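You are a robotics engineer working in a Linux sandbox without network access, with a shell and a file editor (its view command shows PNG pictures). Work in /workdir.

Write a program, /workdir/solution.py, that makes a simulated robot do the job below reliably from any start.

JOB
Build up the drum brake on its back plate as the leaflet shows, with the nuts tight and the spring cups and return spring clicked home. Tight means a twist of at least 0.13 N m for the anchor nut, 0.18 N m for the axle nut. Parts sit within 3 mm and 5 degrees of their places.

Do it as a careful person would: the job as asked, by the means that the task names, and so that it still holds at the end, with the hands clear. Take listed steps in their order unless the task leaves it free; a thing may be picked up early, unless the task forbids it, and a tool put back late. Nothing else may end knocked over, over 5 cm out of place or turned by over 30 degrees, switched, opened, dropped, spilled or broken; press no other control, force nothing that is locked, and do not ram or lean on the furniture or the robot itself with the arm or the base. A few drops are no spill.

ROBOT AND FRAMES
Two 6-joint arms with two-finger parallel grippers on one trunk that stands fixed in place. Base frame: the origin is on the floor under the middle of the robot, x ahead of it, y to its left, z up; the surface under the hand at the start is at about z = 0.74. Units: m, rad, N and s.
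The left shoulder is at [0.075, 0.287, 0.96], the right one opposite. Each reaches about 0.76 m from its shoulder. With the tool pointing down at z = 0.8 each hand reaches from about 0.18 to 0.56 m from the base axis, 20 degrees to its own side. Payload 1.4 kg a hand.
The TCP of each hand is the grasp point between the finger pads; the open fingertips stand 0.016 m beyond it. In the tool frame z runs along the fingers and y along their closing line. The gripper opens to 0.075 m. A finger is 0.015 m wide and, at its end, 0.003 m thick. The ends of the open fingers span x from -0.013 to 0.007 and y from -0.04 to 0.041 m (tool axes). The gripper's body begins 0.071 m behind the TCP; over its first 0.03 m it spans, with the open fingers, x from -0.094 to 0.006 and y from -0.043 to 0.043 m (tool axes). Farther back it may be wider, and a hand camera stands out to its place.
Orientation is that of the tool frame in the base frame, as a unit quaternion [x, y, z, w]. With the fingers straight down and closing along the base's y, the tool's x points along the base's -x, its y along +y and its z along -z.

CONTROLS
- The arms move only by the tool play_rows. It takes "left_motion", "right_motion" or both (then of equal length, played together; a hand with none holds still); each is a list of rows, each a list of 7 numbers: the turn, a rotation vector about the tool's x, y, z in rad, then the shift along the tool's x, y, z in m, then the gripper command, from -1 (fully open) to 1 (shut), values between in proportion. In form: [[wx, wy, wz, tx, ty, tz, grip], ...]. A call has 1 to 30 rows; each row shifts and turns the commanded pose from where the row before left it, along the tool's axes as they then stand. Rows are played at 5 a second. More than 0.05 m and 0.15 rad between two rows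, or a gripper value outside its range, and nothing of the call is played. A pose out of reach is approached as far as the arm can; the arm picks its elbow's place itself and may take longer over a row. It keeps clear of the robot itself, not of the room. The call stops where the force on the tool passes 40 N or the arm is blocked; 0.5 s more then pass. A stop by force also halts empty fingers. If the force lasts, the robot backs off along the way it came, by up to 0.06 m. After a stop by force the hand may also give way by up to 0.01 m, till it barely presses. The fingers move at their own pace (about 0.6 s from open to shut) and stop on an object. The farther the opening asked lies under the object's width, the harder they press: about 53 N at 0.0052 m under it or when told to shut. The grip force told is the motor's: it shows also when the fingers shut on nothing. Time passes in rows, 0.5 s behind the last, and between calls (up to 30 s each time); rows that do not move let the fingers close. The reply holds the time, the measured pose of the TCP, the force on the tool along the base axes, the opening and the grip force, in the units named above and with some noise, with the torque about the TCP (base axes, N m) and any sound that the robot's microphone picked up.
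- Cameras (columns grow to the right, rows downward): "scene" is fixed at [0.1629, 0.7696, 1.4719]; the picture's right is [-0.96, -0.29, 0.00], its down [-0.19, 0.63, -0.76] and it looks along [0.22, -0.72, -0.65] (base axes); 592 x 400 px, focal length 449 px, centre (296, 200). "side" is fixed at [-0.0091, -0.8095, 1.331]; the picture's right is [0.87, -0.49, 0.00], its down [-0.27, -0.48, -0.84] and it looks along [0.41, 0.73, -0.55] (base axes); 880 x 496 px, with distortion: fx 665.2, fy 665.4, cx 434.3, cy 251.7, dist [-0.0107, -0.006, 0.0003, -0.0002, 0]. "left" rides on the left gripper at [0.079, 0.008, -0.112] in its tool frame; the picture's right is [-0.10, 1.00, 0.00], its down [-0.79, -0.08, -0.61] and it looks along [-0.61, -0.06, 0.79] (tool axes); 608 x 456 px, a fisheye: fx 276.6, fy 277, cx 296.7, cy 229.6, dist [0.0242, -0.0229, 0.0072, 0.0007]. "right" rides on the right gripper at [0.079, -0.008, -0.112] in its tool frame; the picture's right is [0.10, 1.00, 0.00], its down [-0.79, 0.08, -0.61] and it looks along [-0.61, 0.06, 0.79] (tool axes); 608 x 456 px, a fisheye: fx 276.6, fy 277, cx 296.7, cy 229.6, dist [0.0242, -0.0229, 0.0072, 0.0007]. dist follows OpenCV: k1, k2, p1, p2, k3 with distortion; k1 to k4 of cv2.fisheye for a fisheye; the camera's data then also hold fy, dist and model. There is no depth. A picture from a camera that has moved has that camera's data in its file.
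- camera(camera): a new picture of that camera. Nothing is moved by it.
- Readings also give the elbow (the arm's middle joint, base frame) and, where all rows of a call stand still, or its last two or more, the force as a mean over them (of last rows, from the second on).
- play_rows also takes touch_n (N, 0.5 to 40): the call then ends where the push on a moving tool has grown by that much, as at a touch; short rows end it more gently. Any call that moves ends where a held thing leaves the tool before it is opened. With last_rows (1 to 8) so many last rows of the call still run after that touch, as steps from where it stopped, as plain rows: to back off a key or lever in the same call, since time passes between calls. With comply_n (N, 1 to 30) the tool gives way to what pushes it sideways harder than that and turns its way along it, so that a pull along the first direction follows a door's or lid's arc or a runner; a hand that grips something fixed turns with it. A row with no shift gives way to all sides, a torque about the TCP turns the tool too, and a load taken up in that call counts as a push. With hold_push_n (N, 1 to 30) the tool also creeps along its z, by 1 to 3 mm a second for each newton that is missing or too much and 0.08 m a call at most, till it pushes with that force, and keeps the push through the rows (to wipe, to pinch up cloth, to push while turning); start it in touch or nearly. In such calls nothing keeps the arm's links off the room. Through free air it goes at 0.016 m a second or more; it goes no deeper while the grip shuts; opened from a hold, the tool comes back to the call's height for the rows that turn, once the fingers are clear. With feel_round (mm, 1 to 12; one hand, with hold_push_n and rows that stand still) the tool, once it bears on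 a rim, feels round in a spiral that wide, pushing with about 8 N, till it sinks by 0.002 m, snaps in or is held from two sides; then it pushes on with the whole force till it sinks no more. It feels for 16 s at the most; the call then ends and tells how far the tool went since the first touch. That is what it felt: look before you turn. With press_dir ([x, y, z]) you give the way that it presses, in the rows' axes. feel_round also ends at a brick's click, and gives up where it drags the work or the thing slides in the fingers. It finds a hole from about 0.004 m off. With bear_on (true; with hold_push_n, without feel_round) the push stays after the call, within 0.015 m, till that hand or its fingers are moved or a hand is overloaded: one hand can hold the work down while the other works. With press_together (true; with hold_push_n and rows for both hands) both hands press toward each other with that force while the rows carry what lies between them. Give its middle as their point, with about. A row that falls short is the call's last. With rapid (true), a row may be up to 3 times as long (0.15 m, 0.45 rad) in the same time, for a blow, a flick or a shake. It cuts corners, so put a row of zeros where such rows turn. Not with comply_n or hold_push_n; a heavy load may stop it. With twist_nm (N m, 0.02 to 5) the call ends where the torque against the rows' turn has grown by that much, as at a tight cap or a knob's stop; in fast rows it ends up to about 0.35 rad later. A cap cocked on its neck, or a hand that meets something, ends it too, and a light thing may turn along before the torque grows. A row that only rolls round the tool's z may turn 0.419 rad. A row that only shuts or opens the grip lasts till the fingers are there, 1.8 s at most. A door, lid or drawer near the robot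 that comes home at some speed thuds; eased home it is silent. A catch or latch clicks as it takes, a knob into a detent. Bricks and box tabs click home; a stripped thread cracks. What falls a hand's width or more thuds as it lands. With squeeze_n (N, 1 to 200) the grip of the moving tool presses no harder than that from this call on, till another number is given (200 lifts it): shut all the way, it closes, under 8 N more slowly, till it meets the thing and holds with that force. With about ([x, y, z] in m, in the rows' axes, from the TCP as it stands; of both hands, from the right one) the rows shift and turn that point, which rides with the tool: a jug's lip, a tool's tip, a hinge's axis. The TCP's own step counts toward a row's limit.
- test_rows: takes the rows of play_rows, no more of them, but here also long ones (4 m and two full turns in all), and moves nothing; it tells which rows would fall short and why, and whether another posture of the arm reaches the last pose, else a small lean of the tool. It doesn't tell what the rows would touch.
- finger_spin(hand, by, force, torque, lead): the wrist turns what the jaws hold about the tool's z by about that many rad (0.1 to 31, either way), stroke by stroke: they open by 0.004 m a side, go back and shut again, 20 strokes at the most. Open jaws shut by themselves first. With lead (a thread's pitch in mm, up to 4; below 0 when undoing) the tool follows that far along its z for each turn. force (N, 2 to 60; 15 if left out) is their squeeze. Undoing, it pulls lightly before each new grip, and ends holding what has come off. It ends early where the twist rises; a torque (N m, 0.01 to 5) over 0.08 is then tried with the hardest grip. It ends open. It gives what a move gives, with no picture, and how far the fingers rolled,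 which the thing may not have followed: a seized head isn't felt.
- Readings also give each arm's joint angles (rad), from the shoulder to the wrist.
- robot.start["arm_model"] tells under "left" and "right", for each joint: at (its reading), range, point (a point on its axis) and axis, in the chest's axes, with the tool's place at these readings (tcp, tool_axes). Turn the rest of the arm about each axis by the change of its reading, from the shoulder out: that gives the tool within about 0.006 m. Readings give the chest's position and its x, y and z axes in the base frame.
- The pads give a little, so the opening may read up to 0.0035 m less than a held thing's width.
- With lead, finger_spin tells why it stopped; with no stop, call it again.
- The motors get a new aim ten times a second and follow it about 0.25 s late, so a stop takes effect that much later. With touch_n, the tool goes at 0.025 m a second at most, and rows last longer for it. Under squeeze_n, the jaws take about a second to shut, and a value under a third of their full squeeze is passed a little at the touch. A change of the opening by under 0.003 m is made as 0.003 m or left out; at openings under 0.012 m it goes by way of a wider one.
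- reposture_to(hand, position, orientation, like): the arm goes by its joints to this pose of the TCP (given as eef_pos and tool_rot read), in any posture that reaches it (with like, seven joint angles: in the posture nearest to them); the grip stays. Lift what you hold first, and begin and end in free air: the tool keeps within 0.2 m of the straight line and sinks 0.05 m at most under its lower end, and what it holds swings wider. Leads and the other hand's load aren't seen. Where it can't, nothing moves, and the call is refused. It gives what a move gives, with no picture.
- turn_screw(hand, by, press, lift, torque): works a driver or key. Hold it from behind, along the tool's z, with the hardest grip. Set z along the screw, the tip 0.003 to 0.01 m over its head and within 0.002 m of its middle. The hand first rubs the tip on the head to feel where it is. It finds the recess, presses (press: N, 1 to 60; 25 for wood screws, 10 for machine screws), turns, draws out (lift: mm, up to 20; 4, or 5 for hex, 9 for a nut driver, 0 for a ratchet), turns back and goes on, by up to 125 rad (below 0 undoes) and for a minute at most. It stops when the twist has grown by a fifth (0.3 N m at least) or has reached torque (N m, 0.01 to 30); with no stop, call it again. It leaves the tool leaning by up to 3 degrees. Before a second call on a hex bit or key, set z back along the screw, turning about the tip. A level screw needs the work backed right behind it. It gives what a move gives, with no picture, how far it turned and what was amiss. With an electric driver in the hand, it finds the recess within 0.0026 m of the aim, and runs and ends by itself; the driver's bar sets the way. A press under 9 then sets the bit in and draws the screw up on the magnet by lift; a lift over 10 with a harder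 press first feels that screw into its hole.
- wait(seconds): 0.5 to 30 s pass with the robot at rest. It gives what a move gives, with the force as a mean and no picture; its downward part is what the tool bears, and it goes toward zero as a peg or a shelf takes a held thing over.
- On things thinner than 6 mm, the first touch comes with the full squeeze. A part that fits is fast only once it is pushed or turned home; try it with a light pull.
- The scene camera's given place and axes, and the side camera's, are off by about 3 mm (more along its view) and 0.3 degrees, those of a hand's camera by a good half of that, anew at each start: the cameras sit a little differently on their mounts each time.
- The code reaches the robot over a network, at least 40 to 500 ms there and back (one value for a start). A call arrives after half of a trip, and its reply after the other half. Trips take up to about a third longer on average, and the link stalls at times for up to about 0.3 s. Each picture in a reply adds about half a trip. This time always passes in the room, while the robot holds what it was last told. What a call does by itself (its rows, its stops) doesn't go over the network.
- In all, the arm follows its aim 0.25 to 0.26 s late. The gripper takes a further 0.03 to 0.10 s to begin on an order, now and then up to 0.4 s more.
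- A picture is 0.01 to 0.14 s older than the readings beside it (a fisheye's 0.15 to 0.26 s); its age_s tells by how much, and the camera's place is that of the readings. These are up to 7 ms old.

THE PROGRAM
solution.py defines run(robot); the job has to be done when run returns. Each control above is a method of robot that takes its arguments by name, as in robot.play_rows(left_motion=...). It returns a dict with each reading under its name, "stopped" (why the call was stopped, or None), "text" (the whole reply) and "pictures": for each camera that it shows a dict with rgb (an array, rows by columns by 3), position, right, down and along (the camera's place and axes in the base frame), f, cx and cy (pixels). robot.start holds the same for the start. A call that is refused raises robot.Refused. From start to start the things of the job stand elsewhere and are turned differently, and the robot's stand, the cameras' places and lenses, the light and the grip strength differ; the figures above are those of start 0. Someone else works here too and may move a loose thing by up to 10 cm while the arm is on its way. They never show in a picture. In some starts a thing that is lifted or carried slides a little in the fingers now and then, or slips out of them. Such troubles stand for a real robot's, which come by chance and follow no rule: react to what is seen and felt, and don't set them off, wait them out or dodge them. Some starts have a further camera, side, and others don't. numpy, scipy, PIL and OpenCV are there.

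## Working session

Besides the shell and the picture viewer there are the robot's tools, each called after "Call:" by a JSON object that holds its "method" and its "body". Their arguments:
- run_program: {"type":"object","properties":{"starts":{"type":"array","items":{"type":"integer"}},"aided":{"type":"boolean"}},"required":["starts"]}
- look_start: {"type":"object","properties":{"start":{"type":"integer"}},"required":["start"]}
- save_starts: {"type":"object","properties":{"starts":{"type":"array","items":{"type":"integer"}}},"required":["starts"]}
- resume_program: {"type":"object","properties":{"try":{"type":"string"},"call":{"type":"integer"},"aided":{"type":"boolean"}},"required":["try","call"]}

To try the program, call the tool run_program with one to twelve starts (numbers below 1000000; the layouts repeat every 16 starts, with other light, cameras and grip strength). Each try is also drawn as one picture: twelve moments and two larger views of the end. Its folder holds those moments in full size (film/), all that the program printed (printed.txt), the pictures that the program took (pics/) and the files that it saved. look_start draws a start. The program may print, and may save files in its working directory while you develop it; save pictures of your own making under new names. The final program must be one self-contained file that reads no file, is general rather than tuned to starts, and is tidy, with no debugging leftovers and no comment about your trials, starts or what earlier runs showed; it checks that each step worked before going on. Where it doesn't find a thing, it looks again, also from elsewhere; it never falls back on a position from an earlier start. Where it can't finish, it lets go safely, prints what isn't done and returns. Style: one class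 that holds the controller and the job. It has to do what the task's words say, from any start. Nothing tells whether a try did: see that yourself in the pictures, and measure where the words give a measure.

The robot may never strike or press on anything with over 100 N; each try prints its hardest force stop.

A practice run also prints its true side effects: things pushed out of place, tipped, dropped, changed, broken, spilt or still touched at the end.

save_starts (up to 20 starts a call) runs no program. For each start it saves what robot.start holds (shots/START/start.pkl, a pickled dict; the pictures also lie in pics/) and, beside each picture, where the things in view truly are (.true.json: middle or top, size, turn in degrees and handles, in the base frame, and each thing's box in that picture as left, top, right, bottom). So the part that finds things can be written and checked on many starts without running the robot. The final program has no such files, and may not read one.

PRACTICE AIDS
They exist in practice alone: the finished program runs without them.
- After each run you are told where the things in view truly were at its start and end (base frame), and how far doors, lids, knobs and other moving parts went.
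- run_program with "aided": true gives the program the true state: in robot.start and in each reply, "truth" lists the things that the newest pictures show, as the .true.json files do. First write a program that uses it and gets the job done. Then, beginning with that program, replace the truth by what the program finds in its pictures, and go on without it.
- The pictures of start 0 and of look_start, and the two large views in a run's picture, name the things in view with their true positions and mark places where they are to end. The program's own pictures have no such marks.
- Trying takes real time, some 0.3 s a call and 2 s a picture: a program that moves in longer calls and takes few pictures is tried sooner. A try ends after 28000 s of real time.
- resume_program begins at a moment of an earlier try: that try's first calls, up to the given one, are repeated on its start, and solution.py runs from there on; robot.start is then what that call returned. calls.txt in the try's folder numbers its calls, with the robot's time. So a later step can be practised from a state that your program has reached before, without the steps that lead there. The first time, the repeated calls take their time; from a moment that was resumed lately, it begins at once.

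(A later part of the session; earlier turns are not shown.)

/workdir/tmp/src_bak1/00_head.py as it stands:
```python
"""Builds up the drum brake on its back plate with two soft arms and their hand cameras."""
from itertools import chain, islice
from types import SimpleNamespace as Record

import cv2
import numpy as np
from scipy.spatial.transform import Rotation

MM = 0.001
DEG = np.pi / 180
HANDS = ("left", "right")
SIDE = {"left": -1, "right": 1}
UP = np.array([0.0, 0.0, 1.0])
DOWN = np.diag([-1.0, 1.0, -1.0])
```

View /workdir/tmp/m.png

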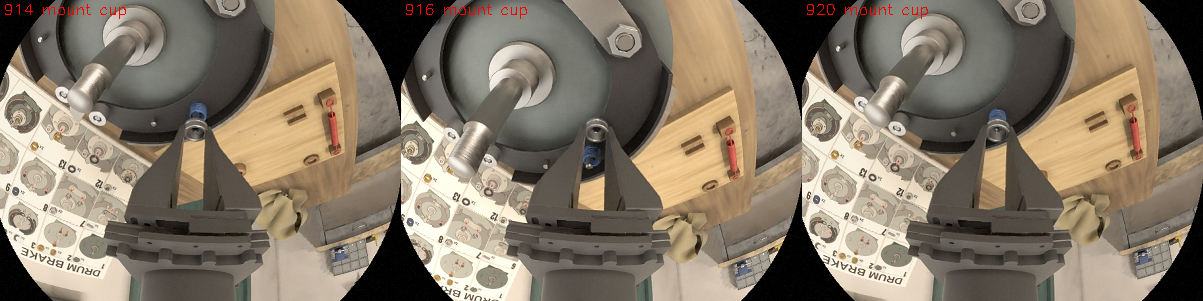

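```bash
cd /workdir; ls; wc -l src/*; ls runs | tail -5
```

```text
exp
pics
runs
shots
solution.py
src
start0
tmp
tools
    16 src/00_head.py
   129 src/05_class.py
   170 src/10_geom.py
    61 src/15_shapes.py
   156 src/20_vision.py
   217 src/30_arm.py
   124 src/40_calib.py
   194 src/50_move.py
   315 src/60_find.py
   169 src/65_stock.py
   209 src/70_plan.py
   289 src/80_handle.py
   125 src/85_fasten.py
   152 src/90_job.py
     4 src/99_run.py
  2330 total
020_start71
020_start72
020_start73
020_start77
020_start78
```

```bash
cd /workdir; cat src/00_head.py src/05_class.py src/10_geom.py
```

```text
"""Builds up the drum brake on its back plate with two soft arms and their hand cameras."""
import re
from itertools import chain, islice, product
from types import SimpleNamespace as Record

import cv2
import numpy as np
from scipy.spatial.transform import Rotation

MM = 0.001
DEG = np.pi / 180
HANDS = ("left", "right")
SIDE = {"left": -1, "right": 1}
UP = np.array([0.0, 0.0, 1.0])
DOWN = np.diag([-1.0, 1.0, -1.0])

# The arm: joint limits, the dead band that friction gives each joint, and the signs of the dither that beats it.
JOINT_LOW = np.array([-2.583, -1.535, 0.46, -1.535, 0.035, -2.059])
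JOINT_HIGH = np.array([3.019, 2.059, 3.054, 1.535, 3.106, 2.059])
JOINT_MIDDLE = np.array([0.3, 0.7, 1.5, 1.0, 1.57, 0.0])
JOINT_HOME = np.array([0.0, 0.38, 1.58, 1.18, 1.35, 0.0])
PLAY = np.array([0.45, 1.5, 0.9, 0.8, 0.8, 0.8]) * DEG
DITHER = np.array([0.55, 1.7, -1.25, 0.85, 0.85, 0.9]) * DEG
STIFFNESS = np.array([80.0, 80.0, 80.0, 10.0, 10.0, 10.0])
SHOULDER = {name: np.array([0.06, -0.3 * SIDE[name], 0.96]) for name in HANDS}
# An arm's errors, their usual values and spreads: joint offsets, sag per rad and backlash; the arm's shift and tilt.
ERROR_UNITS = np.r_[np.full(18, DEG), MM, MM, MM, DEG, DEG]
ARM_MEAN = ERROR_UNITS * np.r_[np.zeros(6), 0, 0.3, -0.15, -0.4, -0.35, 0, -0.19, -0.11, -0.04, -0.06, -0.14, -0.11, -1, 0, 2, 0, -1]
ARM_SPREAD = ERROR_UNITS * np.r_[0.7, 0.8, 0.9, 5, 2.5, 4, 0.2, 0.5, 0.5, 0.4, 0.4, 0.2, np.full(6, 0.08), 2, 2, 2, 0.3, 0.6]
TRUNK = ((0.07, 0.12, 2.0), (0.168, 0.45, 0.862))
WRIST_TO_TCP = np.array([0.044, 0.0, 0.1663])
FULL_OPENING = 0.075
CAMERA_MOUNT = {"left": (0.079, 0.008, -0.1118, -0.4964, -0.5470, 1.6018),
                "right": (0.079, -0.008, -0.1118, -0.5345, -0.4838, 1.4152)}

# A finger in the tool frame, in mm: along z, the span in x and the thickness; and its two outlines as the camera sees them.
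FINGER = np.array([[16, -6, 5.5, 3], [10, -10, 6.5, 3.5], [0, -17, 7, 5], [-10, -24, 8, 6.5], [-30, -38, 9, 13],
                   [-45, -52, 10, 20], [-62, -90, 11, 28]])
FINGER_LINES = (((-0.5, -0.3, 16.4), (-7.5, 0, 13.9), (-13.5, -0.5, 4.9), (-33.5, -0.4, -25.1)),
                ((3.5, 4.7, 14.9), (6.5, 5, -0.1), (7.5, 5.6, -10.1), (8, 8.5, -20.1), (8.5, 12.2, -30.1), (9.5, 17.2, -45.1)))

# Hand stances: x, y toward the hand's own side, z, heading toward that side and tilt (degrees).
PARKED = (0.3, 0.4, 0.98, 15, 5)
SURVEY = ((0.3, 0.44, 0.95, 10, 3), (0.3, 0.26, 0.95, -10, 3), (0.3, 0.07, 0.95, -25, 5), (0.43, 0.07, 0.95, -25, 18),
          (0.45, 0.25, 0.95, -20, 14), (0.45, 0.43, 0.95, 15, 16), (0.57, 0.41, 0.95, 5, 33), (0.57, 0.25, 0.95, -10, 32),
          (0.54, 0.08, 0.95, -20, 35))

# The patches of the table that a hand looks over again: x from the plate, and y toward the hand's own side.
PATCHES = ((-0.13, 0.43), (0, 0.43), (0.13, 0.43), (0.13, 0.29), (0, 0.29), (-0.13, 0.29), (-0.13, 0.15), (0, 0.15), (0.13, 0.15),
           (0.05, 0.02), (-0.13, 0.02))

TABLE_GUESS = 0.74
PLATE_HEIGHT = 0.05
BOARD_HEIGHT = 0.012
WORK_AREA = (0.17, 0.85, -0.65, 0.65)
MAP_CELL = 0.002
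BLOB_FLOOR = 0.15

# Places on the plate, the left shoe and the left board, in mm.
SIDES = (1, -1)
ANCHOR_PIN = (-80, 24)
STEADY_PIN = (0, 88)
ROLLER_PIN = (81.9, 22.3)
SPRING_POST = (45.5, 71.8)
CAM_HOLE = (82, 0)
CAMSHAFT_HOLDER = (60.2, 15.3)
SPRING_BLOCKS = (-138.4, 0, 16)
RING_RISE = 5.4
RAG_HEAP = ((0, 110), (25, 102), (50, 85), (75, 60))

# Each kind of part: how many, its colour, its order of symmetry about z (0: round), whether either end may be up,
# and the tilts (degrees, about its y) at which it lies still.
KINDS = {name: Record(count=count, colour=colour, order=order, reversible=reversible, rests=rests)
         for name, count, colour, order, reversible, rests in (
             ("anchor bush", 2, "brass", 0, True, (0, 90)),
             ("cam bush", 1, "brass", 0, False, (0, 180, 74, 86)),
             ("left shoe", 1, "grey", 1, False, (0,)),
             ("right shoe", 1, "grey", 1, False, (0,)),
             ("camshaft", 1, "grey", 2, False, (0, 180, 86)),
             ("roller", 2, "grey", 0, True, (0, 90)),
             ("link", 1, "grey", 2, True, (0,)),
             ("anchor nut", 2, "grey", 6, True, (0, 90)),
             ("steady spring", 2, "blue", 0, True, (0, 90)),
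             ("cup", 2, "grey", 0, False, (0, 180, 90)),
             ("return spring", 1, "red", 2, False, (0, 75, 180)),
             ("hub", 1, "grey", 0, False, (0,)),
             ("washer", 1, "grey", 0, True, (0,)),
             ("axle nut", 1, "brass", 6, True, (0, 90)))}
CLIPS = ("cup", "return spring")
LARGE = ("left shoe", "right shoe", "hub", "return spring", "link", "camshaft")

# Where each kind can be pinched, in mm: the point, a direction, the width, and whether the fingers close along
# that direction or anywhere across it.
X, Y, Z = np.eye(3)
ALONG, ACROSS = True, False
FLATS = [(np.cos(angle), np.sin(angle), 0) for angle in np.arange(0, 180, 60) * DEG]
WALL = [np.array([np.cos(angle), np.sin(angle), 0]) for angle in np.array([84, 90, 96]) * DEG]
PINCHES = {
    "anchor bush": [((0, 0, 10.5), Z, 17, ACROSS), ((0, 0, 9.5), Z, 19, ALONG)],
    "cam bush": [((0, 0, 18), Z, 28, ACROSS), ((0, 0, 5), Z, 18.4, ACROSS), ((0, 0, 10.5), Z, 21, ALONG)],
    "left shoe": [(110.75 * way + 27 * Z, way, 7.5, ALONG) for way in WALL],
    "right shoe": [(-110.75 * way + 27 * Z, way, 7.5, ALONG) for way in WALL],
    "camshaft": [((0, 0, 46), X, 18.6, ALONG), ((0, 0, 44), (0.09, 0.996, 0), 40.8, ALONG), ((0, 0, 15), Z, 13, ACROSS)],
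    "roller": [((0, 0, 9), Z, 20.7, ACROSS), ((0, 0, 7), Z, 14, ALONG)],
    "link": [((0, y, z), X, 24, ALONG) for y, z in ((0, 5.5), (22, 3), (-22, 3))],
    "anchor nut": [((0, 0, 6), way, 16.8, ALONG) for way in FLATS] + [((0, 0, 4.9), Y, 19.4, ALONG), ((0, 0, 4.9), Z, 9.8, ALONG)],
    "steady spring": [((0, 0, 8), Z, 15.6, ACROSS)],
    "cup": [((0, 0, 5), Z, 18.8, ACROSS), ((0, 0, 4.6), Z, 9.2, ALONG)],
    "return spring": [((0, y, 0), Y, 12.8, ACROSS) for y in (0, 16, -16, 30, -30)],
    "hub": [((0, 0, 41), Z, 46.6, ACROSS)],
    "washer": [((0, 0, 3), Z, 36, ACROSS)],
    "axle nut": [((0, 0, 7.5), way, 24, ALONG) for way in FLATS] + [((0, 0, 6.5), Y, 27.7, ALONG), ((0, 0, 6.5), Z, 13, ALONG)]}
PAD = np.array([0, 0, 10.5 * MM])
TILTS = np.r_[np.arange(-40, 45, 5), np.arange(45, 61, 2.5)] * DEG
# Where room is short, a pinch may be moved ahead and up by so many mm.
NUDGES = ((0, 0), (0, 2), (3, 0), (-3, 0), (0, 4), (3, 3), (-3, 3), (0, 6), (0, 8), (0, 12))
# The tries to get a part onto its pin: the steps by which the aim is moved ahead and aside, and whether the part leans.
TRIES = ((0, 0, True), (0, 0, True), (0, 0, False), (1, 0, True), (-1, 0, True), (0, 0, True), (0, 1, False), (0, -1, False))

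# The nuts are run down in a light grip, which slips before the plate would turn, and are then tried with a set torque.
THREAD_PITCH = 1.5 * MM
SPANNER_PLAY = 14 * MM
SPANNER_SQUEEZE = 15
PROOF_TORQUE = {"anchor nut": 0.33, "axle nut": 0.4}

EDGE_FLOOR = 2.5
GRAIN_FLOOR = 5.0
EDGE_NOISE = 0.7


class BrakeBuilder:
    """Controller and job: sees the parts, plans the grips and builds up the brake."""

    def __init__(self, robot):
        self.robot = robot
        self.hands = [self.make_hand(name) for name in HANDS]
        self.snapped = False
        self.take_reply(robot.start)
        self.shapes = self.make_shapes()
        self.plate = Record(kind="plate", shape=self.shapes["plate"], pose=self.frame((0.5, 0, TABLE_GUESS + PLATE_HEIGHT)))
        self.plate_guess = self.plate.pose[:3, 3].copy()
        self.surroundings = self.body("surroundings", self.plate.pose)
        self.site, self.spent, self.done = None, [], 0
        self.boards, self.loose, self.mounted, self.sightings = [], [], [], []

    # ------------------------------------------------------------------ frames and shapes

    @staticmethod
    def frame(position=(0, 0, 0), turn=(0, 0, 0)):
        """A 4 x 4 pose from a position and a rotation vector or matrix."""
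        pose = np.eye(4)
        turn = np.array(turn, float)
        pose[:3, :3] = turn if turn.ndim == 2 else cv2.Rodrigues(turn)[0]
        pose[:3, 3] = position
        return pose

    @staticmethod
    def inverse(pose):
        back = np.eye(4)
        back[:3, :3] = pose[:3, :3].T
        back[:3, 3] = -pose[:3, 3] @ pose[:3, :3]
        return back

    @staticmethod
    def carry(pose, points):
        return np.asarray(points) @ pose[:3, :3].T + pose[:3, 3]

    @staticmethod
    def twist(pose):
        """Shift and rotation vector of a pose, as six numbers."""
        return np.r_[pose[:3, 3], Rotation.from_matrix(pose[:3, :3]).as_rotvec()]

    @staticmethod
    def arc(radius, start=0.0, end=360.0, at=(0, 0)):
        """Points of an arc; lengths in mm, angles in degrees."""
        count = int(np.clip(abs(end - start) * DEG * radius / 1.2, abs(end - start) / 15, abs(end - start) / 1.5))
        angles = np.linspace(start, end, count + 1, endpoint=abs(end - start) < 360) * DEG
        return np.c_[np.cos(angles), np.sin(angles)] * radius + at

    @staticmethod
    def prism(outline, low, high, *holes):
        """An upright prism (given in mm) with its outlines and a table of signed distances."""
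        size = np.ptp(outline, axis=0).max() * MM
        loops = []
        for loop in (outline, *holes):
            loop = np.array(loop, float) * MM
            ahead = np.roll(loop, -1, axis=0)
            pieces = np.ceil(np.linalg.norm(ahead - loop, axis=1) / max(1.5 * MM, size / 70)).astype(int)
            loop = np.vstack([np.linspace(a, b, n, endpoint=False) for a, b, n in zip(loop, ahead, pieces)])
            area = cv2.contourArea(loop.astype(np.float32), True)
            loops.append(loop if (area > 0) == (not loops) else loop[::-1])
        cell = max(0.15 * MM, size / 450)
        margin = min(size, 20 * MM)
        corner = loops[0].min(0) - margin
        columns, rows = ((loops[0].max(0) + margin - corner) / cell).astype(int) + 1
        inside = np.zeros((rows, columns), np.uint8)
        cv2.fillPoly(inside, [np.round((loop - corner) / cell * 16).astype(np.int32) for loop in loops], 1, shift=4)
        table = (cv2.distanceTransform(1 - inside, cv2.DIST_L2, 5)
                 - np.maximum(cv2.distanceTransform(inside, cv2.DIST_L2, 5) - 1, 0)) * cell
        middle = (loops[0].min(0) + loops[0].max(0)) / 2
        return Record(loops=loops, low=low * MM, high=high * MM, cell=cell, corner=corner, table=table.astype(np.float16),
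                      middle=middle, radius=np.linalg.norm(loops[0] - middle, axis=1).max())

    def tube(self, outer, low, high, bore=0.0, at=(0, 0)):
        return self.prism(self.arc(outer / 2, at=at), low, high, *([self.arc(bore / 2, at=at)] if bore else []))

    @staticmethod
    def shape(*prisms):
        """A rigid shape of prisms, with all their outline segments in flat arrays."""
        starts, ends, spans, follows = [], [], [], []
        for prism in prisms:
            for loop in prism.loops:
                follows.append(np.roll(np.arange(len(loop)), -1) + sum(map(len, starts)))
                starts.append(loop)
                ends.append(np.roll(loop, -1, axis=0))
                spans.append(np.tile([prism.low, prism.high], (len(loop), 1)))
        starts, ends, spans = np.vstack(starts), np.vstack(ends), np.vstack(spans)
        along = (ends - starts) / np.linalg.norm(ends - starts, axis=1, keepdims=True)
        balls = np.vstack([np.c_[ends, spans[:, level], np.zeros(len(ends))] for level in (0, 1)])
        low, high = balls[:, :3].min(0), balls[:, :3].max(0)
        return Record(prisms=prisms, middles=(starts + ends) / 2, ends=ends, along=along, spans=spans, balls=balls,
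                      follows=np.concatenate(follows), low=low, high=high, centre=(low + high) / 2)

    @staticmethod
    def rods(*lines):
        """A shape of round rods, each given in mm as its radius and the points that it runs through."""
        balls, directions = [], []
        for radius, line in lines:
            for a, b in zip(np.array(line[:-1]) * MM, np.array(line[1:]) * MM):
                length = np.linalg.norm(b - a)
                count = int(np.ceil(length / (1.5 * MM)))
                balls.append(np.c_[a + np.outer((np.arange(count) + 0.5) / count, b - a), np.full(count, radius * MM)])
                directions.append(np.tile((b - a) / length, (count, 1)))
        balls = np.vstack(balls)
        low, high = (balls[:, :3] - balls[:, 3:]).min(0), (balls[:, :3] + balls[:, 3:]).max(0)
        return Record(prisms=(), balls=balls, directions=np.vstack(directions), low=low, high=high, centre=(low + high) / 2)

    @staticmethod
    def outline_distance(prism, points):
        """Signed distance of points from a prism's outline, seen along its axis."""
        cells = (points[..., :2] - prism.corner) / prism.cell
        kept = np.clip(cells, 0, np.array(prism.table.shape[::-1]) - 1)
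        index = (kept + 0.5).astype(int)
        near = prism.table[index[..., 1], index[..., 0]].astype(float)
        beyond = np.hypot(*np.moveaxis(cells - kept, -1, 0)) * prism.cell
        far = np.hypot(*np.moveaxis(points[..., :2] - prism.middle, -1, 0)) - prism.radius
        return np.where(beyond > 0, np.maximum(np.hypot(near, beyond), far), near)

    def distance(self, bodies, points, limit=0.03):
        """Signed distance of each point from the nearest of the bodies, up to a limit."""
        flat = points.reshape(-1, 3)
        nearest = np.full(len(flat), limit)
        for body in bodies:
            local = self.carry(self.inverse(body.pose), flat)
            close = np.flatnonzero(np.all((local > body.shape.low - limit) & (local < body.shape.high + limit), axis=1))
            if len(close):
                local = local[close]
                for ball in () if body.shape.prisms else body.shape.balls[::2]:
                    nearest[close] = np.minimum(nearest[close], np.linalg.norm(local - ball[:3], axis=1) - ball[3])
                for prism in body.shape.prisms:
                    across = self.outline_distance(prism, local)
                    along = np.maximum(prism.low - local[:, 2], local[:, 2] - prism.high)
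                    gap = np.hypot(np.maximum(across, 0), np.maximum(along, 0)) + np.minimum(np.maximum(across, along), 0)
                    nearest[close] = np.minimum(nearest[close], gap)
        return nearest.reshape(points.shape[:-1])

    def hidden(self, bodies, points, eye):
        """Which points the bodies hide from the eye."""
        covered = np.zeros(len(points), bool)
        steps = np.array([0.04, 0.2, 0.35, 0.5, 0.65, 0.8, 0.96])
        for body in bodies:
            back = self.inverse(body.pose)
            local = self.carry(back, points)
            ray = self.carry(back, eye) - local + 1e-9
            flat = (ray[:, :2] ** 2).sum(1)
            for prism in body.shape.prisms:
                offset = prism.middle - local[:, :2]
                mid = (offset * ray[:, :2]).sum(1) / flat
                half = np.sqrt(np.maximum(mid ** 2 - ((offset ** 2).sum(1) - prism.radius ** 2) / flat, 0))
                levels = (np.array([[prism.low + 0.1 * MM], [prism.high - 0.1 * MM]]) - local[:, 2]) / ray[:, 2]
                enter = np.maximum(np.maximum(levels.min(0), mid - half), 0)
                leave = np.minimum(np.minimum(levels.max(0), mid + half), 1)
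                hit = np.flatnonzero((leave > enter) & ~covered)
                if len(hit):
                    share = enter[hit, None] + (leave - enter)[hit, None] * steps
                    samples = local[hit, None] + ray[hit, None] * share[..., None]
                    covered[hit] = self.outline_distance(prism, samples).min(1) < -0.1 * MM - prism.cell
        return covered

    def contour(self, body, eye):
        """A body's edges and silhouettes that face the eye: points, directions and ways to the nearer twin edge."""
        shape, turn = body.shape, body.pose[:3, :3].T
        local = self.carry(self.inverse(body.pose), eye)
        if not shape.prisms:
            aside = np.cross(shape.directions, local - shape.balls[:, :3])
            aside *= shape.balls[:, 3:] / np.linalg.norm(aside, axis=1, keepdims=True)
            points = np.vstack([shape.balls[:, :3] + aside, shape.balls[:, :3] - aside])
            return self.carry(body.pose, points), np.tile(shape.directions @ turn, (2, 1)), np.zeros_like(points)
        sight = local[:2] - shape.middles
        facing = sight[:, 0] * shape.along[:, 1] > sight[:, 1] * shape.along[:, 0]
        points, directions, twins = [], [], []
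        for level, exposed in ((0, local[2] < shape.spans[:, 0]), (1, local[2] > shape.spans[:, 1])):
            seen = np.flatnonzero(facing | exposed)
            twins.append(np.outer((shape.spans[seen, 1 - level] - shape.spans[seen, level]) * ~exposed[seen], UP))
            points.append(np.c_[shape.middles[seen], shape.spans[seen, level]])
            directions.append(np.c_[shape.along[seen], np.zeros(len(seen))])
        for index in np.flatnonzero(facing != facing[shape.follows]):
            low, high = shape.spans[index]
            count = max(1, int((high - low) / (1.5 * MM)))
            heights = low + (np.arange(count) + 0.5) * (high - low) / count
            points.append(np.c_[np.tile(shape.ends[index], (count, 1)), heights])
            directions.append(np.tile(UP, (count, 1)))
            twins.append(np.zeros((count, 3)))
        return self.carry(body.pose, np.vstack(points)), np.vstack(directions) @ turn, np.vstack(twins) @ turn
```

```bash
cd /workdir; cat src/15_shapes.py src/20_vision.py
```

```text
    @staticmethod
    def box(x0, x1, y0, y1):
        return np.array([(x0, y0), (x1, y0), (x1, y1), (x0, y1)], float)

    def nut_shape(self, flats, height, bore):
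        corners = np.arange(30, 360, 60) * DEG
        return self.shape(self.prism(np.c_[np.cos(corners), np.sin(corners)] * flats / 3 ** 0.5, 0, height, self.arc(bore / 2)))

    def shoe_shape(self, side):
        """A shoe about the plate's middle: web, rim, lining, roller pin and spring post."""
        arc, prism, mirror = self.arc, self.prism, np.array([1, side])
        eye, hole, nose, post = np.array([ANCHOR_PIN, STEADY_PIN, ROLLER_PIN, SPRING_POST])
        web = np.vstack([arc(72, 33, 148), arc(16.6, -10, -180, eye), arc(107, 148, 32), arc(11, 0, -132, nose)])
        rim = np.vstack([arc(110, 32, 148), arc(107, 148, 32)])
        lining = np.vstack([arc(114.5, 37.6, 142.4), arc(110, 142.4, 37.6)])
        return self.shape(prism(web * mirror, 15, 19, arc(9.25, at=eye) * mirror, arc(4.3, at=hole) * mirror),
                          prism(rim * mirror, 0, 34), prism(lining * mirror, 0, 34),
                          self.tube(7.8, 19, 31.5, at=nose * mirror), self.tube(4.6, 19, 28.5, at=post * mirror))

    def return_spring_shape(self):
        """The coil along y, and the wires and rings that run on from its top."""
        reach, ring = SPRING_POST[1], np.c_[self.arc(5.4, 0, 359), np.full(len(self.arc(5.4, 0, 359)), RING_RISE)]
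        wires = [[(0, 41 * side, RING_RISE), (0, (reach - 5.4) * side, RING_RISE)] for side in SIDES]
        rings = [ring + [0, reach * side, 0] for side in SIDES]
        return self.rods((6.4, [(0, -40, 0), (0, 40, 0)]), *[(1.05, line) for line in wires + rings])

    def make_shapes(self):
        """The things of the job, in mm, each as it stands when mounted."""
        tube, prism, shape, arc, box = self.tube, self.prism, self.shape, self.arc, self.box
        anchors, steadies = ([np.multiply(pin, (1, side)) for side in SIDES] for pin in (ANCHOR_PIN, STEADY_PIN))
        head = np.array([(9.3, -21), (9.3, 7.9), (5.7, 16), (-1, 20.4)])
        slab = prism(box(-165, 165, -120, 120), -12, 0)
        return {
            "plate": shape(prism(arc(122), -4, 0, arc(10, at=CAM_HOLE)), tube(60, 0, 4.2), tube(33.3, 4.2, 26),
                           tube(20, 26, 74), tube(16, 74, 96), *[tube(10, 0, 20, at=pin) for pin in anchors],
                           *[tube(9.5, 20, 36, at=pin) for pin in anchors], *[tube(6, 0, 40, at=pin) for pin in steadies]),
            "stand": shape(prism(box(-95, 95, -95, 95), -50, -4)),
            "surroundings": shape(*[prism(box(168 + 0.57 * z, 420, -226, 230), z - 50, z - 20) for z in range(0, 280, 30)],
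                                  *[prism(arc(radius, at=(62, 580)), z - 50, z - 25) for z, radius in RAG_HEAP]),
            "patch": shape(prism(box(-90, 90, -90, 90), -38, -37)),
            "left board": shape(slab, tube(30.7, 0, 16, 15.3, CAMSHAFT_HOLDER), tube(36, 0, 7, 21, (-83.2, 88.5)),
                                *[prism(box(-150.4, -126.4, y - 10, y + 10), 0, 16) for y in (-72.5, 72.5)],
                                *[prism(box(-97, -66, y - 3, y + 3), 0, 8) for y in (-55, -75)]),
            "right board": shape(slab, *[prism(box(-125, -94, y - 2, y + 2), 0, 8) for y in (52, 76)]),
            "anchor bush": shape(tube(17, 0, 19, 11.4)),
            "cam bush": shape(tube(18.4, 0, 12.7, 14.7), tube(28, 12.7, 21, 14.7)),
            "left shoe": self.shoe_shape(1),
            "right shoe": self.shoe_shape(-1),
            "camshaft": shape(tube(13, 0, 24.4), tube(17.2, 24.4, 36), prism(np.vstack([head, -head]), 36, 50)),
            "roller": shape(tube(20.7, 0, 14, 9.7)),
            "link": shape(prism(np.vstack([arc(12, 0, 180, (0, 24)), arc(12, 180, 360, (0, -24))]), 0, 5,
                                arc(5.8, at=(0, 24)), arc(5.8, at=(0, -24)))),
            "anchor nut": self.nut_shape(16.8, 9.8, 11.2),
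            "steady spring": shape(tube(15.6, 0, 13.6, 12)),
            "cup": shape(tube(18.8, 0, 9.2, 14.8), tube(17.5, -0.3, 3.2, 7)),
            "return spring": self.return_spring_shape(),
            "hub": shape(tube(46.6, 0, 20), tube(96, 20, 29), tube(46.6, 29, 52, 38), tube(38, 29, 52, 25.2), tube(25.2, 0, 52, 21.6)),
            "washer": shape(tube(36, 0, 4.2, 18.1)),
            "axle nut": self.nut_shape(24, 13, 17.2),
        }

    # ------------------------------------------------------------------ pictures

    @staticmethod
    def lens_project(lens, points):
        """Pixels of points that are given in a camera's frame."""
        x, y, z = np.moveaxis(points, -1, 0)
        k = lens.dist
        if lens.fisheye:
            r = np.hypot(x, y) + 1e-12
            angle = np.arctan2(r, z)
            s = np.minimum(angle * angle, 2.5)
            gain = angle * (1 + s * (k[0] + s * (k[1] + s * (k[2] + s * k[3])))) / r
            u, v = x * gain, y * gain
        else:
            a, b = x / np.maximum(z, 1e-3), y / np.maximum(z, 1e-3)
            s = np.minimum(a * a + b * b, 1.0)
            gain = 1 + s * (k[0] + s * (k[1] + s * k[4]))
            u = a * gain + 2 * k[2] * a * b + k[3] * (s + 2 * a * a)
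            v = b * gain + k[2] * (s + 2 * b * b) + 2 * k[3] * a * b
        return np.stack([lens.fx * u + lens.cx, lens.fy * v + lens.cy], -1)

    def project(self, view, points):
        return self.lens_project(view.lens, self.carry(self.inverse(view.pose), points))

    @staticmethod
    def sight_lines(view, pixels):
        """The directions in which a hand's camera sees pixels."""
        lens, k = view.lens, view.lens.dist
        flat = (pixels - [lens.cx, lens.cy]) / [lens.fx, lens.fy]
        angle = bent = np.linalg.norm(flat, axis=-1, keepdims=True) + 1e-9
        for _ in range(3):
            angle = bent / np.polyval([k[3], k[2], k[1], k[0], 1], angle ** 2)
        return np.concatenate([flat / bent * np.sin(angle), np.cos(angle)], -1) @ view.pose[:3, :3].T

    def make_view(self, picture):
        """A picture with its lens, its given pose and its fields of edge strength and direction."""
        lens = Record(fx=picture["f"], fy=picture.get("fy", picture["f"]), cx=picture["cx"], cy=picture["cy"],
                      dist=np.r_[picture.get("dist", []), np.zeros(5)], fisheye=picture.get("model") == "fisheye")
        left, _, right = np.linalg.svd(np.array([picture["right"], picture["down"], picture["along"]], float).T)
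        rgb = np.ascontiguousarray(picture["rgb"][..., :3], np.uint8)
        free = np.zeros(rgb.shape[:2], np.uint8)
        free[3:-3, 3:-3] = 1
        if lens.fisheye:
            rows, columns = np.indices(free.shape)
            free[np.hypot((columns - lens.cx) / lens.fx, (rows - lens.cy) / lens.fy) > 1.06] = 0
        return Record(rgb=rgb, lens=lens, pose=self.frame(picture["position"], left @ right), free=free, fields=None)

    @staticmethod
    def edge_fields(view):
        """Per pixel: colour structure tensor and slope of the light; edge direction (angle doubled) times clarity."""
        if view.fields is None:
            rgb = view.rgb.astype(np.float32)
            light, tone = (cv2.GaussianBlur(image, (0, 0), 0.6) for image in ((rgb / 255) ** 2.2, np.sqrt(rgb + 12) * 20))
            slope = np.sqrt((cv2.Scharr(light, -1, 1, 0) ** 2 + cv2.Scharr(light, -1, 0, 1) ** 2).sum(2))
            gx, gy = cv2.Scharr(tone, -1, 1, 0) / 32, cv2.Scharr(tone, -1, 0, 1) / 32
            xx, yy, xy = (gx * gx).mean(2), (gy * gy).mean(2), (gx * gy).mean(2)
            tensor = np.dstack([xx + yy, xx - yy, 2 * xy, slope])
            crest = (slope / (cv2.dilate(slope, np.ones((3, 3))) + 1e-6)) ** 2
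            crest *= np.clip(5 * (1 - cv2.GaussianBlur(slope, (0, 0), 2.5) / (slope + 1e-6)), 0, 1)
            clarity = crest * view.free / (tensor[..., 0] + GRAIN_FLOOR ** 2)
            view.fields = Record(tensor=tensor, direction=tensor[..., 1:3] * clarity[..., None])
        return view.fields

    @staticmethod
    def sample(image, pixels, mode=cv2.INTER_LINEAR):
        flat = pixels.reshape(-1, 2).astype(np.float32)
        padded = np.zeros((len(flat) // 512 + 1, 512, 2), np.float32)
        padded.reshape(-1, 2)[:len(flat)] = flat
        values = cv2.remap(image, padded, None, mode).reshape(-1, *image.shape[2:])
        return values[:len(flat)].reshape(pixels.shape[:-1] + image.shape[2:])

    def visible_edges(self, view, bodies, others=()):
        """The edge points of the bodies that the view should show, with their pixels and normals."""
        eye = view.pose[:3, 3]
        contours = [self.contour(body, eye) for body in bodies]
        points, directions, twins = (np.concatenate(column) for column in zip(*contours))
        pixels = self.project(view, points)
        keep = np.flatnonzero(self.sample(view.free, pixels, cv2.INTER_NEAREST))
        keep = keep[~self.hidden([*bodies, *others], points[keep], eye)]
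        along = self.project(view, points[keep] + directions[keep] * 0.1 * MM) - pixels[keep]
        length = np.linalg.norm(along, axis=1) + 1e-9
        normals = np.c_[along[:, 1], -along[:, 0]] / length[:, None]
        apart = np.abs(((self.project(view, points[keep] + twins[keep]) - pixels[keep]) * normals).sum(1))
        distinct = np.where(twins[keep].any(1), np.clip((apart - 2) / 4, 0, 0.7), 1)
        return Record(points=points[keep], pixels=pixels[keep], normals=normals, weights=np.minimum(length * 6, 1) * distinct)

    def edge_support(self, view, edges, shifts=((0, 0),), blur=0.0):
        """How well the picture bears out each edge point (-1 to 1), for each shift in pixels."""
        field = self.edge_fields(view).direction
        if blur:
            field = cv2.GaussianBlur(field, (0, 0), blur)
        values = self.sample(field, edges.pixels + np.asarray(shifts, float)[:, None])
        nx, ny = edges.normals.T
        return values[..., 0] * (nx * nx - ny * ny) + values[..., 1] * 2 * nx * ny

    def edge_offsets(self, view, edges, reach):
        """For each edge point the way along its normal to the likeliest edge in the picture, and its worth."""
        steps = np.arange(-np.ceil(2 * reach + 1), np.ceil(2 * reach + 1) + 0.1, 0.5)
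        pixels = edges.pixels[:, None] + edges.normals[:, None] * steps[:, None]
        tensor = self.sample(self.edge_fields(view).tensor, pixels, cv2.INTER_CUBIC)
        nx, ny = edges.normals.T[..., None]
        aligned = tensor[..., 1] * (nx * nx - ny * ny) + tensor[..., 2] * 2 * nx * ny
        before, here, after = tensor[:, :-2, 3], tensor[:, 1:-1, 3], tensor[:, 2:, 3]
        worth = (np.maximum(aligned, 0) / (np.abs(tensor[..., 0]) + EDGE_FLOOR ** 2))[:, 1:-1] ** 2
        worth *= (here >= before) & (here > after) & (self.sample(view.free, pixels[:, 1:-1], cv2.INTER_NEAREST) > 0)
        best = np.argmax(worth * np.abs(tensor[:, 1:-1, 0]) ** 0.15 * np.exp(-0.5 * (steps[1:-1] / reach) ** 2), axis=1)
        pick = np.arange(len(best)), best
        bend = np.minimum(before[pick] - 2 * here[pick] + after[pick], -1e-9)
        fine = np.clip(0.25 * (before[pick] - after[pick]) / bend, -0.25, 0.25)
        return steps[1:-1][best] + fine, worth[pick] * edges.weights

    def edge_slopes(self, view, edges, pivot):
        """How each edge point moves along its normal as the bodies shift and turn in the pivot's axes."""
        gradient = np.stack([((self.project(view, edges.points + axis * 1e-5) - edges.pixels) * edges.normals).sum(1)
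                             for axis in pivot[:3, :3].T], 1) / 1e-5
        return np.c_[gradient, np.cross(self.carry(self.inverse(pivot), edges.points), gradient)]

    def fit(self, bodies, views, pivot, spread, reaches=(3, 2, 1.2, 0.8), others=(), start=np.zeros(6)):
        """The rigid move of the bodies, about the pivot and within its spread, that best fits the views.

        Its score is the mean support of the edges, averaged with that in the direction where it is poorest."""
        prior = np.diag(1 / np.maximum(spread, 1e-6) ** 2)
        state, back = np.array(start, float), self.inverse(pivot)
        for reach in (*reaches, None):
            moved_pivot = pivot @ self.frame(state[:3], state[3:])
            move = moved_pivot @ back
            moved = [Record(shape=body.shape, pose=move @ body.pose) for body in bodies]
            edges = [self.visible_edges(view, moved, others) for view in views]
            axes = self.frame(moved_pivot[:3, 3], pivot[:3, :3])
            slopes = np.vstack([self.edge_slopes(*pair, axes) for pair in zip(views, edges)])
            if reach is None:
                break
            offsets, worth = np.hstack([self.edge_offsets(*pair, reach) for pair in zip(views, edges)])
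            step = np.zeros(6)
            for scale in (reach, reach * 0.6, reach * 0.45):
                weights = worth / (1 + ((offsets - slopes @ step) / scale) ** 2) ** 2 / EDGE_NOISE ** 2
                information = slopes.T @ (slopes * weights[:, None])
                step = np.linalg.solve(information + prior, slopes.T @ (weights * offsets) - prior @ state)
            state = state + step
        support = np.concatenate([self.edge_support(*pair)[0] for pair in zip(views, edges)])
        weights = np.concatenate([edge.weights for edge in edges])
        bearings = np.arctan2(slopes[:, 1], slopes[:, 0]) - np.arange(0, np.pi, np.pi / 6)[:, None]
        facing = weights * np.cos(bearings) ** 4
        score = (support @ weights / (weights.sum() + 8) + (facing @ support / (facing.sum(1) + 3)).min()) / 2
        return Record(move=move, state=state, information=information, amount=weights.sum(), score=score)

    def best_shifts(self, view, edges, span, count=1):
        """The shifts in pixels, within a span, at which the edges match the picture best."""
        step = max(1.0, span / 14)
        line = np.arange(-span, span + 0.1, step)
        shifts = np.stack(np.meshgrid(line, line), -1)
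        scores = (self.edge_support(view, edges, shifts.reshape(-1, 2), 0.7 * step) @ edges.weights).reshape(len(line), -1)
        peaks = np.argwhere(scores >= cv2.dilate(scores, np.ones((3, 3))))
        peaks = sorted(map(tuple, peaks), key=lambda peak: -scores[peak])[:count]
        return [(scores[peak], shifts[peak]) for peak in peaks]
```

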